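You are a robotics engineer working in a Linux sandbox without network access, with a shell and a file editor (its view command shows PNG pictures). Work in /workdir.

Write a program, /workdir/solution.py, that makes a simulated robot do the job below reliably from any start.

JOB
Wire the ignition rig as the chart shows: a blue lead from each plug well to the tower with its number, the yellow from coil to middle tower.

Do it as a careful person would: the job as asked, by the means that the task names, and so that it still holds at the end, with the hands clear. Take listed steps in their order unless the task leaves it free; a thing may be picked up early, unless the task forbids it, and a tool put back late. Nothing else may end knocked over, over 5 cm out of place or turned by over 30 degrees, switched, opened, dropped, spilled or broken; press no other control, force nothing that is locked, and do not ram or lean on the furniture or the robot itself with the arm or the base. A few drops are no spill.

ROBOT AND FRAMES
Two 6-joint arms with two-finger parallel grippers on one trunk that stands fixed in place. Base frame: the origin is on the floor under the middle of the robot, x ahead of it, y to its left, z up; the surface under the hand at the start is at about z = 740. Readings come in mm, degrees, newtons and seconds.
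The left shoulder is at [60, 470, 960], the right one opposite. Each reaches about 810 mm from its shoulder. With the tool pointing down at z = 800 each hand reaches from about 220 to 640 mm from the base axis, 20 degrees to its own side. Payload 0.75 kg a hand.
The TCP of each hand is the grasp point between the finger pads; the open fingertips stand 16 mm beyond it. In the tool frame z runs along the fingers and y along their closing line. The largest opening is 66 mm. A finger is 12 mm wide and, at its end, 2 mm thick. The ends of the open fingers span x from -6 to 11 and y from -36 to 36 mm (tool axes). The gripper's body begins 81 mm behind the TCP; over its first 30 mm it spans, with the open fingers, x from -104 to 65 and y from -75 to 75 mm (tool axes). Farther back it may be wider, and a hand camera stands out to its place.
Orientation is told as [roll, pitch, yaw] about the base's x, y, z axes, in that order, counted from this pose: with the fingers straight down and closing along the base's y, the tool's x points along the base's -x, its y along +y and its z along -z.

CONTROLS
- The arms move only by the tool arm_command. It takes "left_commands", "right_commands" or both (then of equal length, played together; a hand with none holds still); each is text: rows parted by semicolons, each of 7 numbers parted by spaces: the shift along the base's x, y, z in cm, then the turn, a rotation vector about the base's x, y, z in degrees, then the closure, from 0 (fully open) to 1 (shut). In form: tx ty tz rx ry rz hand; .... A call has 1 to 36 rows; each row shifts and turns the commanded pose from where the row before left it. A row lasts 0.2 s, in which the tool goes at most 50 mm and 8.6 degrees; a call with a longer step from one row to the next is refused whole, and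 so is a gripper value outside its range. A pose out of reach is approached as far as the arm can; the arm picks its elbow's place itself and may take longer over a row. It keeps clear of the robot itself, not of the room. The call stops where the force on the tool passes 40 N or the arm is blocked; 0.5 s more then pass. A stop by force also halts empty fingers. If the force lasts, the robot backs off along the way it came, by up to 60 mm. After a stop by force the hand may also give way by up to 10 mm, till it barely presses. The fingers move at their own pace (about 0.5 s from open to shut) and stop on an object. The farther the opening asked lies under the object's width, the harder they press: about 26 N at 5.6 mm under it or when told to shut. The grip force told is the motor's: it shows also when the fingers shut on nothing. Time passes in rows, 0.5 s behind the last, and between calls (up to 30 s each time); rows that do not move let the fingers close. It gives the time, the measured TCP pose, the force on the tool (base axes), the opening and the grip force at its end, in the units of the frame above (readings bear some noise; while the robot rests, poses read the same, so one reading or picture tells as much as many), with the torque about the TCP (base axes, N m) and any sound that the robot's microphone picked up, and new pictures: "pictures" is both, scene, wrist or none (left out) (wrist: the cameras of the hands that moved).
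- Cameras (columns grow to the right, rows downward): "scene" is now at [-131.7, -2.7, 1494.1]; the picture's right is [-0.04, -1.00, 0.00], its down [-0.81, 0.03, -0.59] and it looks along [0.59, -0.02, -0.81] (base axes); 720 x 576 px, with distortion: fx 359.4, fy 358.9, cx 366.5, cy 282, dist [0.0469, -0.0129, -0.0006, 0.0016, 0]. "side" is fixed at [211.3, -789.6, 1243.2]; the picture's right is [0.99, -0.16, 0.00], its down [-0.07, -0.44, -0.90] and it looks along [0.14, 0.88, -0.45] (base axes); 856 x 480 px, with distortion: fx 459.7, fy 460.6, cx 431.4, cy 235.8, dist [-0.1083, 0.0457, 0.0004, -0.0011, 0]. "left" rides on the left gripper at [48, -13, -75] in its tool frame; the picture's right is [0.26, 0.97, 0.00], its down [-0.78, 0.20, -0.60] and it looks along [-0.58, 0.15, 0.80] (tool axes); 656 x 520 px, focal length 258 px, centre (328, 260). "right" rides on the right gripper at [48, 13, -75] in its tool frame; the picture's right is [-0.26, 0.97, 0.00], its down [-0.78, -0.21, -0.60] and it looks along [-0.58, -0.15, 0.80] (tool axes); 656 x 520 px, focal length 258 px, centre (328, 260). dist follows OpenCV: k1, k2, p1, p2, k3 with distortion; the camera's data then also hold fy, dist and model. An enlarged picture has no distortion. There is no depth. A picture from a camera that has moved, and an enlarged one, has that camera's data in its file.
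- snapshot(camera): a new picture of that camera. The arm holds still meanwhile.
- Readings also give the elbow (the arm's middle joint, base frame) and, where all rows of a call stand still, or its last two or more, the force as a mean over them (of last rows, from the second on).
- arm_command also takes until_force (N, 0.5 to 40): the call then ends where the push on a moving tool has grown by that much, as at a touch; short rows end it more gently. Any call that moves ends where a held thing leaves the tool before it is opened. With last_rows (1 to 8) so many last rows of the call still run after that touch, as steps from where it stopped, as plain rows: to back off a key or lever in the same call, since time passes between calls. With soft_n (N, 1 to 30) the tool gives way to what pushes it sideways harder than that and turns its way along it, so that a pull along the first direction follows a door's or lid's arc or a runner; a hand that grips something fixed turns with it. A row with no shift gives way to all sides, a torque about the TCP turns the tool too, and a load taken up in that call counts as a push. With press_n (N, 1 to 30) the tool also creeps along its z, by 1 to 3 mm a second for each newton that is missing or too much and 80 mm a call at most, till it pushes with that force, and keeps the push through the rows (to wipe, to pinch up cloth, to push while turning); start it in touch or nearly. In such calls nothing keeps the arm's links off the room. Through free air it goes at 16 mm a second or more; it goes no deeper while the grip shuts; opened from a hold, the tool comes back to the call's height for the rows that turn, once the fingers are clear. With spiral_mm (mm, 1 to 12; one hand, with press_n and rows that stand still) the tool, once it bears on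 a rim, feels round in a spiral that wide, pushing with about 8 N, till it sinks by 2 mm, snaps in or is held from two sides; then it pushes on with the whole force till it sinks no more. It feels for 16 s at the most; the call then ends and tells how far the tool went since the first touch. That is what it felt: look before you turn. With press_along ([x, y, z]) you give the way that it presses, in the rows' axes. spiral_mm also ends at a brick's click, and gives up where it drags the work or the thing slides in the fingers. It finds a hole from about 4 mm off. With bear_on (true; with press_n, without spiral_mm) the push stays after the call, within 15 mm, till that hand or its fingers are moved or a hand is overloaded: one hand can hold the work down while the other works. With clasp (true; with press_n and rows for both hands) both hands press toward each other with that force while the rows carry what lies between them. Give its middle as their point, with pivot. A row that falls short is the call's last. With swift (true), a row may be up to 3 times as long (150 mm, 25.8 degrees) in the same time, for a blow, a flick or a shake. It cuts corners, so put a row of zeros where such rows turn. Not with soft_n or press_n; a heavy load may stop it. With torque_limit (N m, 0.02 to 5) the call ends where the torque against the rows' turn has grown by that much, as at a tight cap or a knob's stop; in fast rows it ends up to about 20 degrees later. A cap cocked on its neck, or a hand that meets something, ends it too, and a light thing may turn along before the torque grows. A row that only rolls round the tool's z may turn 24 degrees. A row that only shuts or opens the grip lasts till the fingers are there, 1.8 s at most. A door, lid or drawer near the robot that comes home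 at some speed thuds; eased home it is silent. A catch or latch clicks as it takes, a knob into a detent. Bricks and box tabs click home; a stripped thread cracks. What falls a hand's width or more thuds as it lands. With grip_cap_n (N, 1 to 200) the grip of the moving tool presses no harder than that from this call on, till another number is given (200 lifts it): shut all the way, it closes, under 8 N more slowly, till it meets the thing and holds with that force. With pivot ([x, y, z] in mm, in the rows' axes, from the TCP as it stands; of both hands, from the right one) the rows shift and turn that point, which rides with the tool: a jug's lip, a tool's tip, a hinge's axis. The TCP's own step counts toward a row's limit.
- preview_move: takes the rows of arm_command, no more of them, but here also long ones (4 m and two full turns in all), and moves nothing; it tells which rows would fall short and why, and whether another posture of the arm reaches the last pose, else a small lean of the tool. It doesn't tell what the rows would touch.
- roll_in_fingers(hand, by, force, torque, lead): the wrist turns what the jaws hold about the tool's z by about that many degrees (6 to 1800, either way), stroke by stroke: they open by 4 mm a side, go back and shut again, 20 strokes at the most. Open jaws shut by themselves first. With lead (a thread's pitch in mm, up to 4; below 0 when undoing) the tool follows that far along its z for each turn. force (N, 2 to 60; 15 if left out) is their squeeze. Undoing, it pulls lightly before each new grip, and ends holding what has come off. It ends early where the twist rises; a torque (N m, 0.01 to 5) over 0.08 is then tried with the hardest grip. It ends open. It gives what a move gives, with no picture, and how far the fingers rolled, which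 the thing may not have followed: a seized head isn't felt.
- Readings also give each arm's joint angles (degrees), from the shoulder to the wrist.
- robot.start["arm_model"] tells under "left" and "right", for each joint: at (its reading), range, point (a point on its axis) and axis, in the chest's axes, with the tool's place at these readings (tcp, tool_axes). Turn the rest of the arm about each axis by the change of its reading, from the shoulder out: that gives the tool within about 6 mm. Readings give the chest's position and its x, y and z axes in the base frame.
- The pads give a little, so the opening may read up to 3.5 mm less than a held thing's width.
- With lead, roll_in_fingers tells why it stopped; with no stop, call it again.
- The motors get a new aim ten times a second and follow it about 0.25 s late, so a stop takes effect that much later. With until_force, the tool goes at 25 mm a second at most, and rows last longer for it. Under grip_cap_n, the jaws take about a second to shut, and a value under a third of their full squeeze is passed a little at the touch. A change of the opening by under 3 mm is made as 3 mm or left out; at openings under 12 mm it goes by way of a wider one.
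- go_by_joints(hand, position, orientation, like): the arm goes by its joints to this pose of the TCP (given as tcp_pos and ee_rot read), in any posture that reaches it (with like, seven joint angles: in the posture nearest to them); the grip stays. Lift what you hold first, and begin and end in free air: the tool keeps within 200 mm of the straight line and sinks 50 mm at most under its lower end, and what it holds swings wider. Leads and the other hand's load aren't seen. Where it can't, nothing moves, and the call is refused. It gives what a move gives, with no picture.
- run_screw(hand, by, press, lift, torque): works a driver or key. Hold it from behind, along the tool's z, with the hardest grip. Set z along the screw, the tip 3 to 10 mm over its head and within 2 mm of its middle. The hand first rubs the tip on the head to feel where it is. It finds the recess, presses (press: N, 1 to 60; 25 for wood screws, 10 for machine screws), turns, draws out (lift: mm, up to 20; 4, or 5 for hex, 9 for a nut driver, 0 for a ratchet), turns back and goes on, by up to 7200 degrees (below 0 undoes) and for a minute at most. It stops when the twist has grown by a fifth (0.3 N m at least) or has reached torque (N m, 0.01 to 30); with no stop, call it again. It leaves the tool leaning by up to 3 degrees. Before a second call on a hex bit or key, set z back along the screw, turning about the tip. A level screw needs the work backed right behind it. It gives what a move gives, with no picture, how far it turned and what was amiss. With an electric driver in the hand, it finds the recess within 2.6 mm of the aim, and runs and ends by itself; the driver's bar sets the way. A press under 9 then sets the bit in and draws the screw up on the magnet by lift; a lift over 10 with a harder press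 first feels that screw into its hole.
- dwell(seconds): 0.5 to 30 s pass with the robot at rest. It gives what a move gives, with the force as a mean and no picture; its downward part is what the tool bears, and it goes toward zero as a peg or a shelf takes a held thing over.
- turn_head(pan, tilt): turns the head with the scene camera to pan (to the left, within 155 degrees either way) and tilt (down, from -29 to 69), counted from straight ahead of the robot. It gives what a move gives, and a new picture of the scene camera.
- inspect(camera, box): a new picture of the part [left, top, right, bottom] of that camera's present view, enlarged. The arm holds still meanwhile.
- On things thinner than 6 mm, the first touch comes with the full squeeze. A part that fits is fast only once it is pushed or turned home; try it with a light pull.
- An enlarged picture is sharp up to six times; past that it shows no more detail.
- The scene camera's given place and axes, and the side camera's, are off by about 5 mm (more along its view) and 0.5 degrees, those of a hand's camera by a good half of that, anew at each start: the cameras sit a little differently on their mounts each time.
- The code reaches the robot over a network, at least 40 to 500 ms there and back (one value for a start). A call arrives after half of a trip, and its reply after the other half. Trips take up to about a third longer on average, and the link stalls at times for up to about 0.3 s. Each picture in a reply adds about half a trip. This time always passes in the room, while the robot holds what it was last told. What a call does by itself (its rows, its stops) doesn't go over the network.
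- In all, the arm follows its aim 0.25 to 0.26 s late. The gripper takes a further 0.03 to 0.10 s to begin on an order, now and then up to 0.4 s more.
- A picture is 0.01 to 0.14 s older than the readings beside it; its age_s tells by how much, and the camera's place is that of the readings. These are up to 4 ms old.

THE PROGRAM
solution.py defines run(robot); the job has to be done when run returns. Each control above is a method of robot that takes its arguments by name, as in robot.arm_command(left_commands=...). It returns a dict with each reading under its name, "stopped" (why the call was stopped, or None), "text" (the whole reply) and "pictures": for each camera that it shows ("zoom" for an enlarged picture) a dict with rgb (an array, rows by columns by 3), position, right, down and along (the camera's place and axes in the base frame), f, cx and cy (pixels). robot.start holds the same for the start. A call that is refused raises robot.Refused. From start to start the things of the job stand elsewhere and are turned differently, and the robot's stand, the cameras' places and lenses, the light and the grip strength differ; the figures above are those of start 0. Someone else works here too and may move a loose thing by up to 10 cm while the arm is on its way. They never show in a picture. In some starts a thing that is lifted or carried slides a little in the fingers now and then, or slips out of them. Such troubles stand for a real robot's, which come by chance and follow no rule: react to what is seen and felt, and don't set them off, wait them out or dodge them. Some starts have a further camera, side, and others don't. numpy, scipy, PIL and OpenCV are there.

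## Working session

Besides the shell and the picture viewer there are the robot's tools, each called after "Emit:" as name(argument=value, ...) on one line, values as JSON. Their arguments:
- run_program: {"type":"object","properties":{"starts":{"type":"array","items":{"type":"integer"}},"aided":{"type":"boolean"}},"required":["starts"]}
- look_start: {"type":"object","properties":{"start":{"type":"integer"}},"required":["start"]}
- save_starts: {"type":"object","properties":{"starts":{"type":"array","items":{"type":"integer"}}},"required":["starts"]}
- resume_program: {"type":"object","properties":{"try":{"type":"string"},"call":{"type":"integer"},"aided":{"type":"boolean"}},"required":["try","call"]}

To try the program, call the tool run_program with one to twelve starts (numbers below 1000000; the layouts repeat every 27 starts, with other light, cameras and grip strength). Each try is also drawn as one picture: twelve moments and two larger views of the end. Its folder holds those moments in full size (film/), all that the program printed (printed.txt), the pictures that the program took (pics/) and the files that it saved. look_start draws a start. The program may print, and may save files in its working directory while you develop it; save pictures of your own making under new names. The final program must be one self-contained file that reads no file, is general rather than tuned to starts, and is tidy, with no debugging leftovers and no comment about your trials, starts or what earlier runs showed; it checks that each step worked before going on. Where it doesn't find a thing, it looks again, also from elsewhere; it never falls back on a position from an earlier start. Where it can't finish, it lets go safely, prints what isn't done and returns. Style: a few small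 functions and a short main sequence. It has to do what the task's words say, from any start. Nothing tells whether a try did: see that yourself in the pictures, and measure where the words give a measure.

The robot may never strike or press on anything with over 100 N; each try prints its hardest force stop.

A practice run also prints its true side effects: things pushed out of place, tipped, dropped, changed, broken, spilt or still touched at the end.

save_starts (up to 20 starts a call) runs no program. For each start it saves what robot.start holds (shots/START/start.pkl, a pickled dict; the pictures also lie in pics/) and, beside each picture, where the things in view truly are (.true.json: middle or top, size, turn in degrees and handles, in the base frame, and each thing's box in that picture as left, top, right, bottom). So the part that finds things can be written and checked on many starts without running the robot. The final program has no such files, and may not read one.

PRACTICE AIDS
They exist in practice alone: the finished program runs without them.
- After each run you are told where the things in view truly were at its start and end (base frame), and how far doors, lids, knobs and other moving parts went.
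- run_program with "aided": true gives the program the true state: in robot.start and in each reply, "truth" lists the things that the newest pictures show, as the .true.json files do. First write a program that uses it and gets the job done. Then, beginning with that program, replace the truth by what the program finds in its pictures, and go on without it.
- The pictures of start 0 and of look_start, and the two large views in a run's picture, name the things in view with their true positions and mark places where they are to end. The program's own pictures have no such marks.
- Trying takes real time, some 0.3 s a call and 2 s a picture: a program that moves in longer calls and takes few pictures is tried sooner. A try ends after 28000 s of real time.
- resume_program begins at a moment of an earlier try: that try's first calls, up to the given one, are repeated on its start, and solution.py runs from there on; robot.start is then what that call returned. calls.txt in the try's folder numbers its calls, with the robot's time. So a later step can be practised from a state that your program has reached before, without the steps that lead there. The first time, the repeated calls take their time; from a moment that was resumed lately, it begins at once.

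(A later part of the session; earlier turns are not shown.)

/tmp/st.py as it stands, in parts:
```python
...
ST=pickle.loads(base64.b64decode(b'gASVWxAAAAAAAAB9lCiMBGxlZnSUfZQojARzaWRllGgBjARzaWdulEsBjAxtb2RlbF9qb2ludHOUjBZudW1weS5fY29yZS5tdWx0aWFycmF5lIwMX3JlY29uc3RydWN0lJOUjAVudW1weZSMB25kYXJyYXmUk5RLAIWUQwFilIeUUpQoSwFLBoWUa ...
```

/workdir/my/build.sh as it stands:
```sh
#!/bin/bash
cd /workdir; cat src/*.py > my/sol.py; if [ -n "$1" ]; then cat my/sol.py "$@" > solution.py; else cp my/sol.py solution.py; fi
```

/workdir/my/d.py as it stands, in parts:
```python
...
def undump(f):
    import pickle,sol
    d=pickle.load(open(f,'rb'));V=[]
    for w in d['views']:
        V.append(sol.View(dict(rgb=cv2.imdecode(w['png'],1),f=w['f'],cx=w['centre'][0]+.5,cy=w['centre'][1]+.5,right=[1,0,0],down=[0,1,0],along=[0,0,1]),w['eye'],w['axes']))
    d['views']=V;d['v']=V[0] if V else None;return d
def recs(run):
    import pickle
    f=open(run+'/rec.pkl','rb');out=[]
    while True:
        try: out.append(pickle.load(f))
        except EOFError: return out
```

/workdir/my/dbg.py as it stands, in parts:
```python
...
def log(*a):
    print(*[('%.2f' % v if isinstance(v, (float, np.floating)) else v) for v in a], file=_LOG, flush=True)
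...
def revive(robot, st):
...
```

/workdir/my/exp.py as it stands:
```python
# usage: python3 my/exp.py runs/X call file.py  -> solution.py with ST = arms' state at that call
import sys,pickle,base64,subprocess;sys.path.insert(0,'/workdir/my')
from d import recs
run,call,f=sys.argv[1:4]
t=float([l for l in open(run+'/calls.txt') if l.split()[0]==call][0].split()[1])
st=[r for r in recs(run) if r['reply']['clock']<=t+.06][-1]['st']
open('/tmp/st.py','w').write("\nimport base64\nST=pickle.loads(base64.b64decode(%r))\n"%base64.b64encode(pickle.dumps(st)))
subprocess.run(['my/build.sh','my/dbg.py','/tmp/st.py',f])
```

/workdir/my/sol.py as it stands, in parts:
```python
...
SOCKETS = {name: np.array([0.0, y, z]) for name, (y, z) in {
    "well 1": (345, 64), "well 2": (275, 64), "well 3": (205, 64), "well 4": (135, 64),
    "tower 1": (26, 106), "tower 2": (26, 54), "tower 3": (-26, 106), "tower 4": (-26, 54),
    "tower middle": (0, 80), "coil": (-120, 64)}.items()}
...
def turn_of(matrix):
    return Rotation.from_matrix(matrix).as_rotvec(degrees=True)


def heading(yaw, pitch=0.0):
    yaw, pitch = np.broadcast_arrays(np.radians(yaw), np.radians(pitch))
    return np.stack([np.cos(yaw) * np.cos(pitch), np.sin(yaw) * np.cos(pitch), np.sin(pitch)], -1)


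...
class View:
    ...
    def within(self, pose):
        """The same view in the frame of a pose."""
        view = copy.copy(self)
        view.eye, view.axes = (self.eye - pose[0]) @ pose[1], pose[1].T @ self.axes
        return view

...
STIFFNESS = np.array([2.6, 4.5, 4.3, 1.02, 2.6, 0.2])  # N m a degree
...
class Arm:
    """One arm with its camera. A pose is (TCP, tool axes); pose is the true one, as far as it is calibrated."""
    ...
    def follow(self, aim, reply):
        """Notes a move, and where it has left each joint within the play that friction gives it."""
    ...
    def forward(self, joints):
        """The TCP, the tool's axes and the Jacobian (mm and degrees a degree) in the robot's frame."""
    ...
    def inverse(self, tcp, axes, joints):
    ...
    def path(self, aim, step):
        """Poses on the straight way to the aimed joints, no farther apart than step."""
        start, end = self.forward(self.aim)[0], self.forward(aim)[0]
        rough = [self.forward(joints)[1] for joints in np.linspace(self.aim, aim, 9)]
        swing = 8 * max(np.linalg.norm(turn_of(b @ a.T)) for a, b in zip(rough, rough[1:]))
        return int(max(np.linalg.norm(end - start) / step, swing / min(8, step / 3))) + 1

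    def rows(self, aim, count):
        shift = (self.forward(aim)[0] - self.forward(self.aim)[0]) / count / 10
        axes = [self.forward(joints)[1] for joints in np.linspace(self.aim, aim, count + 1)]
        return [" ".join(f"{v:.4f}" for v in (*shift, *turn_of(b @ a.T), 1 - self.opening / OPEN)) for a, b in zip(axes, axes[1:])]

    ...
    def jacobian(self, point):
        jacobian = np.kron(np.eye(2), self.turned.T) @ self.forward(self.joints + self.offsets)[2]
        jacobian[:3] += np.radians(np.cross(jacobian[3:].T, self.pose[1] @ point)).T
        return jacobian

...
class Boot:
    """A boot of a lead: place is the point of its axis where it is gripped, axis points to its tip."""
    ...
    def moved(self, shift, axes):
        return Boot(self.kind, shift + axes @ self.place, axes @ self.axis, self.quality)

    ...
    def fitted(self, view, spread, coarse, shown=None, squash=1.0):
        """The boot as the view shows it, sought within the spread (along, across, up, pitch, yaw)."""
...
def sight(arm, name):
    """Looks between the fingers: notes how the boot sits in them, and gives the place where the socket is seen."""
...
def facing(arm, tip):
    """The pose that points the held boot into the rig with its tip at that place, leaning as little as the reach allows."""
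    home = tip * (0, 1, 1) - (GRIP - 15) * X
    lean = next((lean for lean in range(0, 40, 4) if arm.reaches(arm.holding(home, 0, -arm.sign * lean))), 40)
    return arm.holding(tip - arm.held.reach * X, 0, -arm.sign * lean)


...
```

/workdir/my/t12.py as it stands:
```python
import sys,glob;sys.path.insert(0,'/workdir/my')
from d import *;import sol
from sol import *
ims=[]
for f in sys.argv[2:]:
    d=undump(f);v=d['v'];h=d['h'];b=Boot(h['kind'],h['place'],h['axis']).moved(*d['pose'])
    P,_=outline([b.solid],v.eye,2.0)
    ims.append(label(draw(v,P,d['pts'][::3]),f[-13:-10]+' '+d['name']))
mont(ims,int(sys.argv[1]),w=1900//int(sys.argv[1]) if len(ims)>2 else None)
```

```bash
cd /workdir && cat > my/t13.py <<'E'
import sys;sys.path.insert(0,'/workdir/my')
from d import *;from sol import *
np.set_printoptions(precision=2,suppress=True,linewidth=220,floatmode='fixed',sign=' ')
R=recs(sys.argv[1]);side=sys.argv[2];t0,t1=map(float,sys.argv[3:5])
prev=None
for r in R:
    if side not in r['moved'] or not t0<=r['reply']['clock']<=t1: continue
    A=Arm.__new__(Arm);A.__dict__.update(r['st'][side]);p=r['reply']
    tcp,ax,J=A.forward(A.joints)
    tau=np.degrees(J[:3].T@p[side+'_force'])/1000+J[3:].T@p[side+'_wrist_torque']
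    true=A.joints-tau/STIFFNESS
    a,Ra,_=A.forward(true);b,Rb,_=A.forward(A.aim)
    print('%.1f'%p['clock'],'dq',A.joints-(A.joints if prev is None else prev),'tau',-tau,'aimerr',true-A.aim,(a-b).round(1),turn_of(Ra@Rb.T))
    prev=A.joints
E
python3 my/t13.py runs/014_start11 right 283 307
```

```text
283.5 dq [ 0.00  0.00  0.00  0.00  0.00  0.00] tau [ 0.36 -0.28 -1.68 -0.12 -1.09 -0.04] aimerr [ 0.18 -1.13 -0.03 -0.31 -0.17 -0.76] [  1.40   2.80  10.00] [ 0.54 -1.09  1.10]
284.6 dq [-0.13  6.19  1.87 -2.39 -7.79  3.73] tau [ 0.03  0.63  0.86  0.01  0.27 -0.08] aimerr [ 0.29 -1.11 -0.16 -0.34  0.56 -0.65] [  1.10   2.80  10.00] [ 0.07 -0.81  0.98]
285.4 dq [-1.60  2.43 -3.30  0.92  0.82 -2.56] tau [ 0.10 -0.51 -1.67 -0.15 -0.84 -0.02] aimerr [ 0.25 -1.24  0.12 -0.52 -0.45 -0.32] [  2.20   4.30  10.80] [ 0.75 -1.33  1.00]
286.2 dq [-0.04  0.15 -0.87  0.32  0.77 -0.16] tau [-0.02 -0.08 -1.33 -0.17 -0.73 -0.06] aimerr [-0.17 -0.99  0.01  0.10 -0.31 -1.04] [ 3.20  1.70  8.70] [ 0.66 -0.82  0.84]
287.4 dq [-0.13  0.23 -0.03 -1.71 -1.28  0.87] tau [ 0.19 -0.57 -1.87 -0.22 -1.12 -0.08] aimerr [ 0.12 -1.32  0.00  0.47 -0.15 -1.55] [  1.40   4.30  11.50] [ 0.77 -0.79  1.32]
288.2 dq [-0.08  0.40 -0.15 -1.31 -0.19  1.21] tau [ 0.04 -0.21 -1.18 -0.15 -0.74 -0.05] aimerr [-0.02 -1.08  0.14 -0.47 -0.19 -0.46] [ 2.80  1.40  9.30] [ 0.39 -1.04  0.75]
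289.0 dq [ 0.18  0.02 -0.20  1.14  0.42 -1.05] tau [ 0.12 -0.17 -1.71 -0.17 -0.94 -0.03] aimerr [-0.13 -1.05  0.09 -0.27 -0.84 -0.63] [ 4.30  3.00  9.50] [ 0.99 -1.27  0.87]
289.8 dq [-0.01  0.04 -0.34  0.06  0.87 -0.05] tau [-0.31 -0.20 -1.43 -0.26 -0.72 -0.04] aimerr [-0.31 -1.02  0.01 -0.00 -0.30 -1.07] [ 4.20  0.70  9.10] [ 0.59 -0.88  0.79]
290.6 dq [-0.16  0.03 -0.01 -0.12 -0.75 -0.05] tau [-0.17  0.82  0.65 -0.01  0.10 -0.05] aimerr [ 0.12 -0.76 -0.16  0.12  0.63 -0.78] [ 0.30  1.30  7.00] [-0.07 -0.27  0.61]
291.4 dq [-0.10 -0.01  0.01 -0.06 -0.23  0.04] tau [ 0.18  0.94  0.72  0.02  0.09 -0.09] aimerr [ 0.31 -0.75 -0.23 -0.02  0.63 -0.79] [-0.10  2.80  7.30] [-0.11 -0.40  0.89]
292.1 dq [-0.03 -0.00  0.08  0.00 -0.19 -0.11] tau [ 0.11  0.71  0.49 -0.02  0.01 -0.08] aimerr [ 0.32 -0.80 -0.33 -0.17  0.47 -0.63] [ 1.00  3.70  8.50] [ 0.10 -0.67  0.89]
292.9 dq [-0.39  0.31 -0.10  0.27  0.02 -0.69] tau [-0.12 -0.34 -1.59 -0.20 -0.81 -0.01] aimerr [ 0.18 -1.20  0.33 -0.48 -0.59 -0.32] [ 1.80  3.30  9.70] [ 0.69 -1.20  0.94]
293.7 dq [-0.13  0.28 -0.82  0.87  1.02 -0.41] tau [-0.65 -0.32 -3.78 -0.62 -2.15 -0.13] aimerr [-0.03 -1.21  0.06 -0.28 -0.67 -1.01] [  4.00   3.50  11.20] [ 0.82 -1.37  1.28]
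294.5 dq [ 0.13  0.30 -0.29 -0.30  0.10  0.44] tau [-1.24 -0.41 -6.58 -1.20 -3.80 -0.31] aimerr [ 0.04 -1.17 -0.23 -0.52 -0.60 -1.29] [  5.10   4.70  12.60] [ 0.67 -1.66  1.73]
295.5 dq [ 0.01  0.03  0.89 -0.91 -1.51  0.33] tau [-1.79  1.61  0.51 -0.38  0.01 -0.08] aimerr [ 0.18 -0.13  0.11 -0.22  0.28 -0.56] [-1.30 -0.10  0.50] [-0.53  0.02  0.76]
296.3 dq [-0.04 -0.01  0.11  0.10 -0.29 -0.02] tau [-4.52  1.74 -0.98 -1.13 -0.62 -0.06] aimerr [-0.39 -0.31 -0.02 -0.23  0.35 -0.72] [ 2.70 -3.40  2.80] [-0.44 -0.19  0.33]
297.1 dq [-0.06  0.00  0.06  0.01 -0.11 -0.31] tau [-4.81  0.31 -3.17 -1.38 -1.36 -0.03] aimerr [-0.10 -0.59 -0.18 -0.04  0.12 -0.93] [ 2.50  0.80  6.10] [ 0.05 -0.53  0.76]
297.8 dq [-0.01  0.00 -0.02  0.16  0.01 -0.10] tau [-1.19  1.08  0.44 -0.23  0.09 -0.05] aimerr [-0.29  0.39 -0.11 -0.14  0.36 -0.71] [ 0.90 -3.50 -3.10] [-0.80  0.31  0.36]
298.8 dq [ 2.17 -3.30  4.61 -1.63 -0.54  4.05] tau [-0.32 -0.07  1.78  0.00  1.07 -0.08] aimerr [-0.40  1.42 -0.49  0.33  0.94 -1.34] [ -0.20  -5.60 -10.50] [-1.74  1.25  0.37]
299.6 dq [-0.70  1.03 -1.52  0.43  0.43 -1.70] tau [ 0.08 -0.41 -1.75 -0.17 -0.87 -0.03] aimerr [ 0.22 -1.48  0.36 -0.57 -0.64 -0.57] [  2.10   4.10  11.80] [ 0.81 -1.42  1.31]
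300.4 dq [-0.18  0.78 -1.47  0.66  0.73 -0.32] tau [ 0.12 -0.16 -1.58 -0.15 -0.86 -0.03] aimerr [ 0.29 -1.12  0.14 -0.44 -0.47 -0.56] [ 1.50  4.50  9.70] [ 0.64 -1.18  1.23]
301.7 dq [ -2.99   1.78  -5.61  12.67   5.36 -13.97] tau [ 0.02 -0.44 -1.91 -0.08 -1.05 -0.03] aimerr [ 0.14 -1.41  0.51 -0.48 -1.16 -0.32] [  3.20   3.60  10.90] [ 1.08 -1.74  0.87]
302.5 dq [ 0.03  0.90 -1.38 -1.42  1.96  1.52] tau [-0.05 -0.35 -1.71 -0.20 -0.97 -0.06] aimerr [-0.25 -1.20  0.15  0.02 -0.82 -0.98] [  5.00   2.10  10.40] [ 1.11 -1.33  0.82]
303.4 dq [ 0.06  0.29 -0.55 -0.11  0.30 -0.07] tau [ 0.10 -0.43 -1.81 -0.13 -1.03 -0.05] aimerr [ 0.11 -1.05 -0.26  0.27 -0.17 -0.98] [  2.70   4.80  10.60] [ 0.95 -0.96  0.94]
304.2 dq [-0.07  0.02 -0.08 -0.44  0.01  0.26] tau [-0.18  0.20 -0.86 -0.18 -0.63 -0.03] aimerr [ 0.00 -0.88 -0.12 -0.04 -0.18 -0.74] [ 2.90  2.60  8.60] [ 0.61 -0.90  0.78]
305.0 dq [-0.00  0.00 -0.01  0.19  0.00 -0.01] tau [-0.63  0.82  0.38 -0.18  0.03 -0.04] aimerr [-0.17 -0.74  0.17 -0.22 -0.16 -0.54] [ 2.50 -0.40  5.90] [ 0.25 -0.66  0.51]
305.8 dq [-0.13  0.17 -0.16 -0.01 -0.11 -0.36] tau [-0.74 -0.10 -1.35 -0.30 -0.90 -0.03] aimerr [-0.02 -1.02  0.01 -0.56 -0.27 -0.25] [ 3.80  1.50  9.50] [ 0.46 -1.25  0.58]
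306.6 dq [-0.29  0.14 -0.35  0.64  0.30 -0.58] tau [-0.34 -0.05 -2.05 -0.22 -1.32 -0.06] aimerr [ 0.20 -1.17  0.13 -0.14 -0.61 -0.47] [  2.40   4.40  10.20] [ 0.93 -1.28  0.83]
```

```bash
cd /workdir
cat > my/e5.py <<'E'
def run(robot):
    np.set_printoptions(precision=2,floatmode='fixed',sign=' ')
    L,R=revive(robot,ST)
    A=R;name='tower 4'
    mouth=SOCKETS[name];tip=A.held.tip
    tcp,axes=facing(A,mouth)
    def go(aim,n=1,tag=''):
        q0=A.joints;p0=A.held.moved(*A.pose).tip;a0=A.aim
        r=robot.arm_command(right_commands=';'.join(A.rows(aim,n)));A.follow(aim,r)
        log(tag,'da',aim-a0,'dq',A.joints-q0,'dp',A.held.moved(*A.pose).tip-p0)
    def xs(d):
        p,a,_=A.forward(A.aim);return A.inverse(p+d*X,a,A.aim)
    go(xs(-55),3);go(xs(15),3)
    for i in range(14): go(xs(1),1,'A')
    for i in range(3): go(xs(0),1,'C')
    for i in range(10): go(xs(.3),1,'D')
    for i in range(12):
        J=A.jacobian(tip)[:3,:3];go(A.aim+np.r_[np.linalg.solve(J,X),0,0,0],1,'B')
E
python3 my/exp.py runs/014_start11 270 my/e5.py
```

```text
(no output)
```

Emit:
resume_program(try="014_start11", call=270)

```text
start 11: the program ran to its end; ended at 319 s after 41 calls; force stops 0; side effects: ign lead2 a is still touched; ign lead2 b is still touched; picture: runs/016_start11/film.png
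truly, at the start (base frame, mm): ignition lead middle [260.0, 69.0, 745.0]; plug boot middle [250.0, 324.0, 749.0], turned -174.0 degrees; tower boot middle [268.0, -180.0, 748.0], turned 1.0 degrees; ignition lead middle [290.0, -34.0, 745.0]; plug boot middle [296.0, 221.0, 749.0], turned -178.0 degrees; tower boot middle [284.0, -283.0, 748.0], turned -2.0 degrees; ignition lead middle [331.0, -23.0, 745.0]; plug boot middle [331.0, 232.0, 749.0], turned -176.0 degrees; tower boot middle [331.0, -273.0, 748.0], turned -1.0 degrees; ignition lead middle [378.0, 8.0, 745.0]; plug boot middle [373.0, 263.0, 749.0], turned -175.0 degrees; tower boot middle [383.0, -242.0, 748.0], turned 1.0 degrees; coil lead middle [436.0, 67.0, 745.0]; tower boot middle [440.0, 236.0, 748.0], turned -1.0 degrees; tower boot middle [432.0, -103.0, 748.0], turned 179.0 degrees; flange nut middle [385.0, 380.0, 746.0], turned -90.0 degrees
truly, at the end (base frame, mm): ignition lead middle [259.0, 69.0, 745.0]; plug boot middle [250.0, 324.0, 750.0], turned -178.0 degrees; tower boot middle [268.0, -180.0, 748.0], turned 2.0 degrees; ignition lead middle [290.0, -34.0, 745.0]; plug boot middle [296.0, 222.0, 750.0], turned 179.0 degrees; tower boot middle [284.0, -283.0, 749.0], turned -1.0 degrees; ignition lead middle [328.0, 6.0, 837.0]; plug boot middle [411.0, 194.0, 907.0], turned -60.0 degrees; tower boot middle [441.0, -151.0, 793.0], turned -57.0 degrees; ignition lead middle [341.0, 19.0, 761.0]; plug boot middle [486.0, 150.0, 802.0], turned 91.0 degrees; tower boot middle [372.0, -202.0, 749.0], turned -154.0 degrees; coil lead middle [260.0, -44.0, 749.0]; tower boot middle [274.0, 125.0, 749.0], turned -169.0 degrees; tower boot middle [243.0, -213.0, 748.0], turned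 -7.0 degrees; flange nut middle [385.0, 380.0, 746.0], turned -90.0 degrees
```

```bash
cd /workdir && cat runs/016_start11/log.txt | cut -c1-420
```

```text
 da [ 5.30 -5.31 10.23 -3.46 -3.14  8.85] dq [ 4.97 -3.28  9.32 -3.27 -2.65  8.31] dp [-53.97  -3.26 -13.66]
 da [-1.54  1.36 -2.60  0.95  0.72 -2.50] dq [-0.98 -0.09 -1.61  0.62  0.30 -1.91] dp [ 11.39   2.71   7.83]
A da [-0.10  0.09 -0.18  0.06  0.05 -0.16] dq [-0.03 -0.00 -0.28 -0.02  0.05 -0.04] dp [ 1.44  1.15  1.43]
A da [-0.10  0.09 -0.18  0.06  0.05 -0.16] dq [-0.11  0.02 -0.15  0.10  0.11 -0.21] dp [ 0.89 -0.17  0.42]
A da [-0.10  0.09 -0.18  0.06  0.05 -0.16] dq [-0.17 -0.02 -0.14  0.08 -0.01 -0.20] dp [ 1.51 -0.20  0.80]
A da [-0.10  0.09 -0.18  0.06  0.05 -0.16] dq [-0.10  0.01 -0.35  0.11  0.20 -0.20] dp [ 1.61  0.58  1.41]
A da [-0.10  0.09 -0.18  0.06  0.05 -0.16] dq [-0.02 -0.02  0.04  0.03 -0.02 -0.03] dp [-0.08 -0.16 -0.04]
A da [-0.10  0.09 -0.18  0.06  0.05 -0.16] dq [-0.22  0.00 -0.18  0.07 -0.03 -0.30] dp [ 1.92 -0.22  0.84]
A da [-0.10  0.09 -0.18  0.06  0.05 -0.16] dq [-0.06 -0.01 -0.15 -0.00  0.04  0.01] dp [ 0.97  0.21  0.79]
A da [-0.10  0.09 -0.18  0.06  0.05 -0.16] dq [-0.10  0.01 -0.16  0.10  0.02 -0.30] dp [ 1.09  0.27  0.61]
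A da [-0.10  0.10 -0.18  0.06  0.06 -0.16] dq [-0.12  0.01 -0.12  0.12  0.00 -0.13] dp [ 0.96 -0.09  0.41]
A da [-0.10  0.10 -0.18  0.06  0.06 -0.16] dq [-0.08  0.03 -0.24  0.03  0.12 -0.14] dp [ 1.23  0.28  0.81]
A da [-0.10  0.10 -0.18  0.06  0.06 -0.16] dq [-0.10  0.13 -0.23  0.07 -0.02 -0.22] dp [ 1.27  0.38 -0.05]
A da [-0.10  0.10 -0.19  0.06  0.06 -0.16] dq [-0.04  0.21 -0.33  0.09  0.11 -0.13] dp [ 0.97  0.73 -0.29]
A da [-0.10  0.10 -0.19  0.06  0.06 -0.16] dq [-0.20  0.01 -0.14  0.18  0.16 -0.36] dp [ 1.13 -0.97  0.30]
A da [-0.10  0.10 -0.19  0.06  0.06 -0.16] dq [-0.05  0.21 -0.30 -0.00  0.02 -0.02] dp [ 1.24  0.66 -0.26]
C da [ 0.00  0.00  0.00  0.00  0.00  0.00] dq [ 0.00  0.00  0.00  0.00  0.00  0.00] dp [ 0.00  0.00  0.00]
C da [ 0.00  0.00  0.00  0.00  0.00  0.00] dq [ 0.00  0.00  0.00  0.00  0.00  0.00] dp [ 0.00  0.00  0.00]
C da [ 0.00  0.00  0.00  0.00  0.00  0.00] dq [ 0.00  0.00  0.00  0.00  0.00  0.00] dp [ 0.00  0.00  0.00]
D da [-0.03  0.03 -0.06  0.02  0.02 -0.05] dq [ 0.00  0.00  0.00  0.00  0.00  0.00] dp [ 0.00  0.00  0.00]
D da [-0.03  0.03 -0.06  0.02  0.02 -0.05] dq [ 0.00  0.00  0.00  0.00  0.00  0.00] dp [ 0.00  0.00  0.00]
D da [-0.03  0.03 -0.06  0.02  0.02 -0.05] dq [ 0.00  0.00  0.00  0.00  0.00  0.00] dp [ 0.00  0.00  0.00]
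D da [-0.03  0.03 -0.06  0.02  0.02 -0.05] dq [-0.14  0.08 -0.15  0.08 -0.01 -0.22] dp [ 1.20 -0.21 -0.02]
D da [-0.03  0.03 -0.06  0.02  0.02 -0.05] dq [ 0.00  0.01  0.00 -0.00 -0.01  0.00] dp [-0.00  0.00 -0.05]
D da [-0.03  0.03 -0.06  0.02  0.02 -0.05] dq [-0.00  0.00 -0.01  0.00  0.00 -0.01] dp [ 0.05 -0.00 -0.00]
D da [-0.03  0.03 -0.06  0.02  0.02 -0.05] dq [-0.00 -0.01 -0.00  0.00  0.01 -0.00] dp [ 0.00 -0.00  0.05]
D da [-0.03  0.03 -0.06  0.02  0.02 -0.05] dq [ 0.00  0.00  0.00  0.00  0.00  0.00] dp [ 0.00  0.00  0.00]
D da [-0.03  0.03 -0.06  0.02  0.02 -0.05] dq [-0.06  0.19 -0.25  0.03  0.11 -0.15] dp [ 0.92  0.17 -0.45]
D da [-0.03  0.03 -0.06  0.02  0.02 -0.05] dq [-0.00  0.00 -0.01  0.00  0.00 -0.01] dp [ 0.05 -0.00 -0.00]
B da [-0.08  0.09 -0.15  0.00  0.00  0.00] dq [-0.13 -0.03 -0.12  0.10  0.06 -0.32] dp [ 1.01 -0.17  0.73]
B da [-0.08  0.09 -0.15  0.00  0.00  0.00] dq [-0.19  0.13 -0.24  0.10  0.08 -0.24] dp [ 1.59 -0.49 -0.06]
B da [-0.08  0.09 -0.15  0.00  0.00  0.00] dq [ 0.01  0.04 -0.07 -0.19 -0.07  0.31] dp [ 0.67  0.23  0.22]
B da [-0.08  0.09 -0.15  0.00  0.00  0.00] dq [-0.03  0.09 -0.06 -0.00 -0.03 -0.02] dp [ 0.33  0.04 -0.43]
B da [-0.08  0.09 -0.15  0.00  0.00  0.00] dq [-0.07  0.08 -0.07 -0.06 -0.00  0.04] dp [ 0.66 -0.37 -0.28]
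B da [-0.08  0.09 -0.16  0.00  0.00  0.00] dq [-0.13  0.08 -0.15 -0.01  0.00  0.06] dp [ 1.27 -0.38  0.05]
B da [-0.08  0.09 -0.16  0.00  0.00  0.00] dq [-0.11  0.18 -0.24  0.01  0.01 -0.02] dp [ 1.38 -0.00 -0.35]
B da [-0.08  0.09 -0.16  0.00  0.00  0.00] dq [-0.06  0.04 -0.12 -0.08 -0.03  0.11] dp [ 1.02  0.07  0.40]
B da [-0.08  0.09 -0.16  0.00  0.00  0.00] dq [-0.09  0.10 -0.17 -0.04 -0.03  0.08] dp [ 1.25 -0.01  0.07]
B da [-0.08  0.09 -0.16  0.00  0.00  0.00] dq [-0.03  0.07 -0.14 -0.02  0.02 -0.08] dp [ 0.69  0.27  0.15]
B da [-0.08  0.09 -0.16  0.00  0.00  0.00] dq [-0.09  0.13 -0.18  0.01 -0.01 -0.10] dp [ 1.10  0.06 -0.22]
B da [-0.08  0.09 -0.16  0.00  0.00  0.00] dq [-0.02 -0.00 -0.01 -0.05  0.02  0.08] dp [ 0.25 -0.24  0.10]
```

```bash
cd /workdir
cat > my/t13.py <<'E'
import sys;sys.path.insert(0,'/workdir/my')
from d import *;from sol import *
np.set_printoptions(precision=1,suppress=True,linewidth=220,floatmode='fixed',sign=' ')
R=recs(sys.argv[1]);side=sys.argv[2];t0,t1=map(float,sys.argv[3:5])
prev=None
for r in R:
    if side not in r['moved'] or not t0<=r['reply']['clock']<=t1: continue
    A=Arm.__new__(Arm);A.__dict__.update(r['st'][side]);p=r['reply']
    play=np.array([.15,A.play[1]/.9,.42,.15,.2,.15])
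    a,Ra,_=A.forward(A.joints+A.slack/A.play*play);b,Rb,_=A.forward(A.aim)
    if prev is None or np.abs(A.joints-prev).max()>8 or p['stopped']: print('%.1f'%p['clock'],A.joints.round().astype(int),'bias',A.aim-A.joints-A.slack/A.play*play,(b-a).round(1),turn_of(Rb@Ra.T),'STOP' if p['stopped'] else '')
    prev=A.joints
E
python3 my/t13.py runs/014_start11 right 0 400
```

```text
2.0 [ 10 -15 117   1  78  10] bias [ 0.4  0.8  0.1 -0.4 -0.7  0.5] [ 2.4  0.8 -4.5] [-0.4  0.1 -0.1] 
29.9 [ 49  16  88   3  80  48] bias [ 0.2  0.1 -1.0 -0.0  0.3  0.1] [ 1.6  3.7  4.0] [ 0.4 -0.4  0.1] 
33.0 [ 51  17  99 -19  53  61] bias [ 0.0  0.1 -1.1 -0.3  0.3  0.1] [ 3.8  3.6  5.3] [ 0.4 -0.7 -0.0] 
36.1 [ 61  32  89 -28  60 101] bias [-0.2  0.0 -1.6  0.6  0.4 -0.6] [ 3.8  6.3  6.7] [ 1.0 -0.2 -0.1] 
39.8 [ 46  10 121 -13  24  29] bias [ 0.3  0.6 -1.0 -1.2  0.2  1.0] [ 3.7  4.3  1.4] [-0.1 -0.6  0.2] 
43.1 [ 52  37  88 -22  45  67] bias [-0.1 -0.0 -2.2  0.8  1.3 -0.7] [  5.5   7.3  10.2] [ 0.8 -0.3 -0.3] 
46.0 [ 42  25 107 -22  35  61] bias [-0.1  0.2 -1.3  0.6  0.4 -0.7] [ 4.6  4.3  4.0] [ 0.5 -0.3  0.1] 
49.9 [ 42  13 104 -16  48  53] bias [ 0.1  0.4 -1.3  0.1  0.8 -0.0] [ 3.0  3.4  3.5] [ 0.1 -0.1 -0.2] 
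51.7 [ 10 -15 115   2  78  11] bias [ 0.0  0.7  0.0 -0.3 -0.2 -0.0] [ 1.4 -0.7 -3.5] [-0.4  0.4  0.1] 
73.2 [ 52  38  66 -19  79 147] bias [-0.5 -0.7 -0.8  0.7 -0.5 -0.1] [ 5.0  3.4  9.2] [ 2.0 -0.6 -0.3] 
74.4 [ 52  44  72 -20  66 153] bias [-0.6 -0.6 -1.1  1.1 -0.8 -1.1] [ 6.8  6.5  9.2] [ 2.3 -0.4  0.2] 
85.2 [ 53  42  64 -18  75 152] bias [-0.2 -1.3 -0.1  0.9 -1.3 -0.6] [  2.7   5.8  11.7] [ 2.6 -0.7  0.5] 
88.3 [ 59   9 115  -5  63 153] bias [-0.8 -1.4  0.1  1.1 -1.6 -0.8] [ 4.2  5.3  6.9] [ 3.0 -0.5 -0.5] 
89.9 [ 59  20 120  -6  49 156] bias [-0.7 -0.1 -0.6  1.1 -1.4 -1.3] [ 5.6  7.6  1.5] [ 2.3 -0.2 -0.2] 
94.2 [ 59  19 117  -6  53 155] bias [-0.8  0.6 -0.3  0.8 -1.8 -1.2] [ 5.4  4.3 -3.6] [ 1.6 -0.0 -0.1] 
95.6 [ 60   7 111  -5  71 153] bias [-0.8  0.7 -0.2  0.7 -1.6 -1.3] [ 5.1  3.9 -3.7] [ 1.3  0.2  0.3] 
98.6 [  9 -15 117   3  76  10] bias [ 0.3  1.1 -0.4 -0.6 -0.9  0.1] [ 5.8  0.4 -3.5] [-0.6 -0.3  0.3] 
120.8 [ 43  22  92 -15  80 136] bias [-0.5 -0.0 -0.8  0.7 -0.8 -0.3] [ 5.7  3.8  2.0] [ 1.6 -0.6 -0.3] 
122.2 [ 43  31  97 -15  66 140] bias [-0.5  0.1 -0.9  0.6 -1.1 -0.6] [ 7.3  5.4  0.7] [ 1.8 -0.8 -0.1] 
132.4 [ 44  27  92 -14  75 139] bias [-0.4 -0.0 -0.5  0.7 -1.0 -0.7] [ 4.4  3.6  0.9] [ 1.6 -0.4  0.1] 
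135.8 [ 51  21  89 -16  58  60] bias [-0.3  0.5 -1.0  0.1 -0.3 -0.7] [ 5.1  2.6  1.8] [ 0.4 -0.4  0.4] 
137.4 [ 51  31  86 -18  51  61] bias [-0.3  0.5 -2.0  0.2  0.6 -0.5] [ 6.9  4.9  5.4] [ 0.6 -0.5  0.0] 
141.2 [ 47  41  79 -12  49  51] bias [-0.3  0.6 -2.6  0.3  1.1 -1.0] [ 8.7  5.1  6.7] [ 0.5 -0.5  0.3] 
153.8 [ 46  44  73 -11  53  49] bias [ 0.0  0.0  0.0  0.0  0.0  0.0] [ 0.0  0.0  0.0] [ 0.0  0.0  0.0] STOP
155.6 [ 48  39  82 -12  47  53] bias [ 0.1 -0.3  0.1 -0.1  0.0  0.2] [-0.6  0.6  2.1] [ 0.1 -0.2 -0.0] 
159.7 [ 40  47  63  16  67  29] bias [ 0.0 -0.2 -0.3  0.3  0.2 -0.6] [ 0.1  1.7  3.2] [ 0.4 -0.1  0.5] 
160.7 [ 40  50  60   9  72  37] bias [ 0.0 -0.1 -0.4 -0.3  0.2 -0.2] [ 1.8  0.9  3.0] [ 0.1 -0.5  0.3] 
176.4 [ 41  46  68   9  68  38] bias [-0.1 -0.4  0.2  0.2 -0.2 -0.6] [ 0.4  0.5  2.5] [ 0.4 -0.2  0.5] 
188.8 [ 44  46  67   3  67  43] bias [-0.2 -0.4  0.3  0.2 -0.5 -0.3] [ 1.4  0.1  2.1] [ 0.5 -0.3  0.1] 
200.7 [ 41  54  52   4  76  41] bias [ 0.0  0.0  0.0  0.0  0.0  0.0] [ 0.0  0.0  0.0] [ 0.0  0.0  0.0] STOP
202.5 [ 43  45  69   4  68  41] bias [ 0.0 -0.4  0.4 -0.0 -0.5  0.2] [ 0.2  0.4  1.3] [ 0.3 -0.3 -0.2] 
264.0 [ 45  12 105 -14  79 140] bias [-0.5 -0.9  2.5  1.1 -3.0  0.4] [-3.6 -1.9 -7.6] [ 1.8 -0.2 -0.7] 
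265.4 [ 45  22 113 -15  60 145] bias [-0.7 -0.2  1.4  1.0 -3.1 -0.2] [-0.1 -0.0 -6.1] [ 2.2 -0.4 -0.8] 
276.7 [ 47  18 107 -13  70 143] bias [-0.7 -0.7  2.0  1.1 -3.1  0.0] [-1.4 -1.7 -6.0] [ 2.1 -0.2 -0.8] 
278.6 [ 61   1 117  -8  78 155] bias [-0.6 -0.6  2.4  1.1 -3.3  0.1] [-2.7 -2.0 -9.7] [ 1.8  0.3 -0.8] 
282.0 [ 46  14 102 -15  51  56] bias [ 0.0 -0.4  0.6 -0.1 -0.5  0.7] [-0.9 -0.9  0.6] [ 0.4 -0.2 -0.5] 
283.5 [ 46  25  96 -18  46  59] bias [-0.0 -0.3  0.1  0.3 -0.1  0.4] [-0.3  0.4  1.6] [ 0.5  0.1 -0.6] 
301.7 [42 36 89 -9 44 48] bias [ 0.0 -0.0 -0.5  0.2  0.6  0.3] [ 0.8  1.4  2.2] [ 0.2  0.1 -0.5] 
340.0 [39 34 67 -2 74 39] bias [ 0.1 -1.0  1.1 -0.0 -0.4  0.5] [-2.6 -1.5  3.3] [ 0.2 -0.2 -0.4] 
342.2 [ 11 -16 116   2  78  11] bias [-0.4 -1.1  1.9 -0.7 -1.4  0.1] [-3.9 -5.1 -4.6] [-0.6 -0.7 -0.5] 
393.1 [60 29 77 13 60 -5] bias [  4.6  18.2 -29.3   2.1   8.1  -7.7] [-14.4  95.4 -12.6] [ 4.5 -2.0 13.4] 
394.9 [ 62  30  83  15  51 -10] bias [ 13.9  62.9 -69.6   9.7  -0.6 -27.5] [-116.7  165.6 -257.2] [13.7 -5.6 35.0] 
398.9 [ 56  12 116  28  38 -36] bias [  35.7  167.3 -182.5   12.3    0.3  -37.8] [-269.3  -62.8 -477.2] [ 26.3 -12.3  61.0] 
```

```bash
cd /workdir && python3 - <<'E'
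import sys;sys.path.insert(0,'/workdir/my')
from d import *
R=recs('runs/014_start11')
k0=set(R[0]['reply'])
print(k0)
for r in R:
    e={k:v for k,v in r['reply'].items() if (k not in k0 and 'so far' not in k and 'mean' not in k) or (k=='stopped' and v)}
    if e: print(r['reply']['clock'],e)
E
grep -A8 '^   \. 393.1' runs/014_start11/log.txt | cut -c1-200
```

```text
{'right_tcp_pos', 'right_grip_force', 'right_finger_gap', "left joints allow a turn about the tool's z of", 'right_ee_rot', 'clock', 'left_grip_force', 'right_elbow', 'left_wrist_torque', 'head pan, tilt', 'left_finger_gap', 'left_joint angles', 'left_force', 'stopped', 'left_tcp_pos', 'chest position', "right joints allow a turn about the tool's z of", 'left_ee_rot', 'left_elbow', 'right_joint angles', 'right_wrist_torque', 'chest axes', 'right_force'}
153.8 {'stopped': 'stopped in row 1 (right hand): the force on the tool passed its limit at 40 N (the readings are from after the stop); the commanded pose is now the measured one', 'stopped in row 1 (right hand)': 'the force on the tool passed its limit at 40 N (the readings are from after the stop); the commanded pose is now the measured one'}
200.7 {'stopped': 'stopped in row 1 (right hand): the force on the tool passed its limit at 40 N (the readings are from after the stop); the commanded pose is now the measured one', 'stopped in row 1 (right hand)': 'the force on the tool passed its limit at 40 N (the readings are from after the stop); the commanded pose is now the measured one'}
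231.9 {'heard': 'snap'}
335.8 {'heard': 'snap'}
363.6 {'stopped': 'stopped in row 2 (left hand): the force on the tool passed its limit at 56 N (the readings are from after the stop); the commanded pose is now the measured one', 'stopped in row 2 (left hand)': 'the force on the tool passed its limit at 56 N (the readings are from after the stop); the commanded pose is now the measured one'}
364.8 {'stopped': 'stopped in row 2 (left hand): the force on the tool passed its limit at 45 N (the readings are from after the stop); the commanded pose is now the measured one', 'stopped in row 2 (left hand)': 'the force on the tool passed its limit at 45 N (the readings are from after the stop); the commanded pose is now the measured one'}
365.9 {'stopped': 'stopped in row 2 (left hand): the force on the tool passed its limit at 46 N (the readings are from after the stop); the commanded pose is now the measured one', 'stopped in row 2 (left hand)': 'the force on the tool passed its limit at 46 N (the readings are from after the stop); the commanded pose is now the measured one'}
367.2 {'stopped': 'stopped in row 2 (left hand): the force on the tool passed its limit at 40 N (the readings are from after the stop); the commanded pose is now the measured one', 'stopped in row 2 (left hand)': 'the force on the tool passed its limit at 40 N (the readings are from after the stop); the commanded pose is now the measured one'}
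376.4 {'stopped': 'stopped in row 1 (left hand): the arm was blocked (hand on something outside); the commanded pose is now the measured one', 'stopped in row 1 (left hand)': 'the arm was blocked (hand on something outside); the commanded pose is now the measured one'}
384.3 {'stopped': 'stopped in row 3 (left hand): the force on the tool passed its limit at 45 N (the readings are from after the stop); the commanded pose is now the measured one', 'stopped in row 3 (left hand)': 'the force on the tool passed its limit at 45 N (the readings are from after the stop); the commanded pose is now the measured one'}
393.1 {'right hand out of reach, approached as far as the arm can': 'row 11 (row 11: the arm would meet the other arm; short by 16.0 mm and 2.0 degrees)'}
393.9 {'right hand out of reach, approached as far as the arm can': 'row 1 (row 1: the arm would meet the other arm; short by 24.0 mm and 2.0 degrees)'}
394.9 {'right hand out of reach, approached as far as the arm can': 'row 2 (row 2: the arm would meet the other arm; short by 11.0 mm and 1.0 degrees)'}
395.7 {'right hand out of reach, approached as far as the arm can': 'row 1 (row 1: the arm would meet the other arm; short by 24.0 mm and 2.0 degrees)'}
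396.4 {'right hand out of reach, approached as far as the arm can': 'row 1 (row 1: the arm would meet the other arm; short by 26.0 mm and 2.0 degrees)'}
397.2 {'right hand out of reach, approached as far as the arm can': 'row 1 (row 1: the arm would meet the other arm; short by 25.0 mm and 2.0 degrees)'}
398.9 {'the left forearm leant on something, up to 5 N': ''}
403.3 {'right hand out of reach, approached as far as the arm can': 'row 8 (row 8: joint 5 at its end (1 is at the shoulder); short by 3.0 mm and 1.0 degrees)'}
404.1 {'right hand out of reach, approached as far as the arm can': 'row 1 (row 1: joint 5 at its end (1 is at the shoulder); short by 8.0 mm and 4.0 degrees)'}
406.2 {'right hand out of reach, approached as far as the arm can': 'row 1 (row 1: joint 5 at its end (1 is at the shoulder); short by 28.0 mm and 5.0 degrees)'}
407.0 {'right hand out of reach, approached as far as the arm can': 'row 1 (row 1: joint 5 at its end (1 is at the shoulder); short by 20.0 mm and 2.0 degrees)'}
407.8 {'right hand out of reach, approached as far as the arm can': 'row 1 (row 1: joint 5 at its end (1 is at the shoulder); short by 7.0 mm and 4.0 degrees)'}
408.6 {'right hand out of reach, approached as far as the arm can': 'row 1 (row 1: joint 5 at its end (1 is at the shoulder); short by 7.0 mm and 8.0 degrees)'}
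409.3 {'right hand out of reach, approached as far as the arm can': 'row 1 (row 1: joint 5 at its end (1 is at the shoulder); short by 28.0 mm and 6.0 degrees)'}
412.3 {'right hand out of reach, approached as far as the arm can': 'row 12 (row 12: joint 6 at its end (1 is at the shoulder); short by 7.0 mm and 4.0 degrees)'}
413.7 {'right hand out of reach, approached as far as the arm can': 'row 4 (row 4: joint 6 at its end (1 is at the shoulder); short by 4.0 mm and 4.0 degrees)'}
418.1 {'stopped': 'stopped in row 18 (right hand): the arm was blocked (hand on something outside); the commanded pose is now the measured one', 'right hand out of reach, approached as far as the arm can': 'row 18 (row 18: joint 2 at its end (1 is at the shoulder); short by 18.0 mm and 6.0 degrees)', 'the right wrist leant on something, up to 58 N': '', 'stopped in row 18 (right hand)': 'the arm was blocked (hand on something outside); the commanded pose is now the measured one'}
419.1 {'stopped': 'stopped in row 3 (right hand): the arm was blocked; the commanded pose is now the measured one', 'the right wrist leant on something, up to 13 N': '', 'stopped in row 3 (right hand)': 'the arm was blocked; the commanded pose is now the measured one'}
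423.3 {'right hand out of reach, approached as far as the arm can': 'row 13 (row 13: the arm would meet the other arm; short by 17.0 mm and 4.0 degrees)', 'the right wrist leant on something, up to 9 N': ''}
424.1 {'right hand out of reach, approached as far as the arm can': 'row 1 (row 1: the arm would meet the other arm; short by 26.0 mm and 8.0 degrees)'}
426.8 {'right hand out of reach, approached as far as the arm can': 'row 1 (row 1: the arm would meet the other arm; short by 14.0 mm and 1.0 degrees)'}
440.2 {'right hand out of reach, approached as far as the arm can': 'row 12 (row 12: joint 3, 4 at its end (1 is at the shoulder); short by 19.0 mm and 3.0 degrees)'}
441.0 {'right hand out of reach, approached as far as the arm can': 'row 1 (row 1: joint 3, 4 at its end (1 is at the shoulder); short by 15.0 mm and 7.0 degrees)'}
441.8 {'right hand out of reach, approached as far as the arm can': 'row 1 (row 1: joint 3, 4 at its end (1 is at the shoulder); short by 20.0 mm and 3.0 degrees)'}
442.5 {'right hand out of reach, approached as far as the arm can': "row 1 (row 1: the arm would meet the robot's body; short by 29.0 mm and 5.0 degrees)"}
   . 393.1 r [-200.1  140.1  186.8] lag [  4.8  19.5 -29.7   2.3   7.9  -7.9] F [-3.6 -5.7 -0.4] gap 27.40 
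   . 393.9 r [-200.6  141.2  186. ] lag [  9.9  44.1 -52.2   7.    3.7 -19.8] F [-2.8 -4.6 -0.3] gap 27.40 
   . 394.9 r [-219.8  146.3  145.9] lag [ 14.1  64.2 -69.2   9.8  -0.8 -27.7] F [0.5 0.1 3. ] gap 27.40 
   . 395.7 r [-220.2  146.2  145. ] lag [ 18.   85.9 -89.5  13.5  -3.7 -36.7] F [1.1 0.6 2.4] gap 27.40 
   . 396.4 r [-220.2  146.2  145. ] lag [  21.9  107.5 -109.3   17.1   -6.6  -45.8] F [0.6 1.6 2.3] gap 27.40 
   . 397.2 r [-220.2  146.2  145. ] lag [  25.8  129.2 -129.1   20.7   -9.5  -54.9] F [1.1 1.4 1.6] gap 27.40 
   . 398.9 r [-253.3   26.9  129.6] lag [  35.6  168.6 -182.    12.4    0.1  -37.9] F [ 2.9  4.9 -1.9] gap 27.40 
   . 401.1 r [-269.8 -144.   263.4] lag [  73.   240.8 -234.2    9.6  -36.    -8.9] F [ 1.9  2.2 -0.9] gap 27.40 
   . 403.3 r [-119.7 -194.6  425.3] lag [ 169.9  265.8 -178.7    1.6 -166.7   43.4] F [-5.9 -0.7 -2.9] gap 27.40 
```

```bash
cd /workdir
cat > my/t14.py <<'E'
import sys,glob,time;sys.path.insert(0,'/workdir/my')
from d import *;import sol
from sol import *
for f in sys.argv[1:]:
    d=undump(f);v=d['v'].within(d['pose']);h=d['h0'];h=Boot(h['kind'],h['place'],h['axis'])
    A=Arm.__new__(Arm);A.camera=v;A.gap=d['gap']
    out=[]
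    for sq in (1,min(1,(A.gap+1.3)/(2*h.radius))):
      out=[]
      for tilt in (-10,0,10,20,30):
        b=Boot(h.kind,h.place,heading(180,tilt))
        b=b.fitted(v,[3,.5,2.5,4,1],6,A.shows,sq).fitted(v,[1.5,.5,1.5,3,1],2,A.shows,sq)
        out.append('%3.0f %.2f %s'%(np.degrees(np.arcsin(b.axis[2])),b.quality,b.tip))
      print(f[-13:-10],'%.2f'%sq,' | '.join(out))
E
python3 my/t14.py runs/014_start11/*sight.pkl
```

```text
017 1.00  -8 0.36 [-31.7  -0.5   7. ] |  -8 0.36 [-31.7  -0.6   7.1] |  -8 0.37 [-31.7  -0.7   7.4] |  12 0.21 [-31.2  -3.5  23.2] |  17 0.18 [-30.2  -3.7  25.8]
017 0.96  -7 0.35 [-31.4  -0.8   7. ] |  -7 0.35 [-31.4  -0.8   7. ] |  -7 0.36 [-31.4  -0.8   6.9] |  15 0.21 [-29.9  -3.5  21.9] |  28 0.18 [-26.   -3.7  31.6]
018 1.00  -7 0.34 [-30.8  -1.    7.1] |  -7 0.35 [-30.8  -1.    7.1] |  -7 0.34 [-30.8  -1.    7.1] |  14 0.20 [-30.1  -2.8  23.1] |  13 0.20 [-30.2  -2.8  23.2]
018 0.98  -7 0.33 [-30.6  -1.    6.9] |  -7 0.33 [-30.6  -1.    6.9] |  -6 0.34 [-30.6  -1.    7. ] |  14 0.20 [-29.5  -2.6  22.5] |  20 0.20 [-28.1  -3.7  26.7]
019 1.00  -3 0.34 [-31.1  -0.7  10.4] |  -3 0.34 [-31.1  -0.7  10.4] |  15 0.24 [-29.8  -3.2  23.8] |  15 0.24 [-29.8  -3.2  23.7] |  16 0.23 [-29.6  -3.3  23.9]
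019 0.98  -2 0.34 [-30.9  -0.7  10.1] |  -2 0.34 [-30.8  -0.7  10.2] |  16 0.22 [-29.1  -2.9  23.2] |  16 0.23 [-28.7  -3.   22.7] |  21 0.22 [-27.7  -3.4  25.7]
020 1.00  -4 0.33 [-31.   -0.9   9.8] |  -4 0.33 [-31.   -0.9   9.8] |  16 0.22 [-29.6  -2.1  24.2] |  16 0.22 [-29.6  -2.1  24.2] |  21 0.23 [-28.3  -2.7  27.8]
020 0.98  -3 0.32 [-30.8  -0.9   9.6] |  -3 0.31 [-30.8  -0.9   9.6] |  17 0.21 [-28.7  -1.9  23. ] |  17 0.21 [-28.7  -2.   22.9] |  43 0.26 [-32.3  -1.   35.2]
021 1.00  12 0.24 [-45.5  -0.   24.3] |   6 0.12 [-38.5  -2.5  11.3] |  18 0.26 [-43.1   0.7  25.6] |  18 0.26 [-43.1   0.7  25.6] |  15 0.27 [-44.6   1.1  26.9]
021 0.86  17 0.24 [-40.5   0.2  19.5] |  18 0.28 [-40.1   0.4  19.4] |  20 0.28 [-38.9   1.2  22. ] |  20 0.28 [-38.9   1.2  22.1] |  20 0.27 [-39.2   1.2  22.2]
022 1.00  12 0.36 [-42.4   1.7  18.7] |  12 0.35 [-42.5   1.6  18.7] |  12 0.37 [-42.4   1.8  18.7] |  12 0.37 [-42.4   1.8  18.7] |  13 0.37 [-42.4   1.8  18.7]
022 0.98  13 0.35 [-42.    1.8  18.3] |  13 0.36 [-42.    1.8  18.3] |  13 0.36 [-41.9   1.8  18.3] |  13 0.36 [-41.9   1.8  18.3] |  13 0.36 [-41.9   1.8  18.3]
026 1.00  -7 0.12 [-38.3   1.9   5.5] |   6 0.21 [-31.9   2.1  12.1] |  20 0.38 [-29.6  -0.7  21.7] |  20 0.37 [-29.6  -0.6  21.6] |  20 0.37 [-29.6  -0.6  21.6]
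026 0.99  -7 0.12 [-38.3   1.9   5.6] |   6 0.21 [-31.6   2.1  11.8] |  21 0.36 [-29.3  -0.6  21.3] |  21 0.36 [-29.2  -0.6  21.2] |  21 0.36 [-29.2  -0.6  21.2]
027 1.00  13 0.39 [-30.7  -1.   17.2] |  13 0.38 [-30.8  -1.   17.1] |  13 0.40 [-30.6  -1.   17. ] |  13 0.40 [-30.6  -1.   17. ] |  24 0.22 [-31.4  -2.4  23.4]
027 0.99  13 0.39 [-30.3  -0.9  16.7] |  13 0.39 [-30.3  -0.9  16.7] |  13 0.39 [-30.3  -0.9  16.6] |  13 0.39 [-30.3  -0.9  16.6] |  13 0.40 [-30.3  -1.   16.6]
028 1.00   9 0.37 [-30.9  -0.5  14.3] |   9 0.38 [-30.9  -0.6  14.4] |   9 0.38 [-30.9  -0.6  14.4] |   9 0.38 [-30.9  -0.6  14.4] |  10 0.35 [-30.5  -0.7  14.4]
028 0.96  10 0.34 [-30.3  -0.8  13.9] |  10 0.34 [-30.2  -0.7  13.7] |  10 0.34 [-30.2  -0.7  13.8] |  10 0.34 [-30.2  -0.7  13.7] |  28 0.16 [-37.6  -0.4  23.1]
029 1.00   3 0.36 [-31.   -1.1  10.9] |   3 0.36 [-31.1  -1.1  10.9] |   3 0.36 [-31.   -1.1  10.9] |  26 0.17 [-38.9   0.1  20.9] |  42 0.14 [-22.7  -1.8  27.4]
029 0.98  -2 0.19 [-30.8   0.6   3.4] |   4 0.34 [-30.7  -1.2  10.6] |   4 0.34 [-30.7  -1.2  10.5] |   4 0.34 [-30.6  -1.2  10.5] |  29 0.18 [-36.3   0.6  19.3]
030 1.00  14 0.26 [-37.7  -0.2  18.7] |  17 0.37 [-36.9   0.9  22. ] |  17 0.38 [-36.9   0.9  22. ] |  17 0.38 [-36.9   0.9  22. ] |  17 0.37 [-36.9   0.9  22. ]
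030 0.96  18 0.35 [-35.9   0.9  20.8] |  18 0.35 [-36.    1.   21.1] |  18 0.35 [-36.    1.   21.2] |  18 0.34 [-36.    1.   21.2] |  18 0.35 [-36.    1.   21.2]
031 1.00 -16 0.04 [-30.5   2.6  -3.6] |   9 0.10 [-34.7   1.3  16.5] |   9 0.10 [-34.7   1.3  16.6] |   9 0.10 [-34.6   1.2  16.3] |  34 0.20 [-44.    1.3  33.9]
031 0.48  -5 0.09 [-43.2   0.1   0.6] |   6 0.11 [-46.9   1.3   8.5] |   7 0.13 [-44.9   1.7   7.1] |   7 0.12 [-44.8   1.7   7.1] |  30 0.10 [-37.1   0.2  34.5]
```

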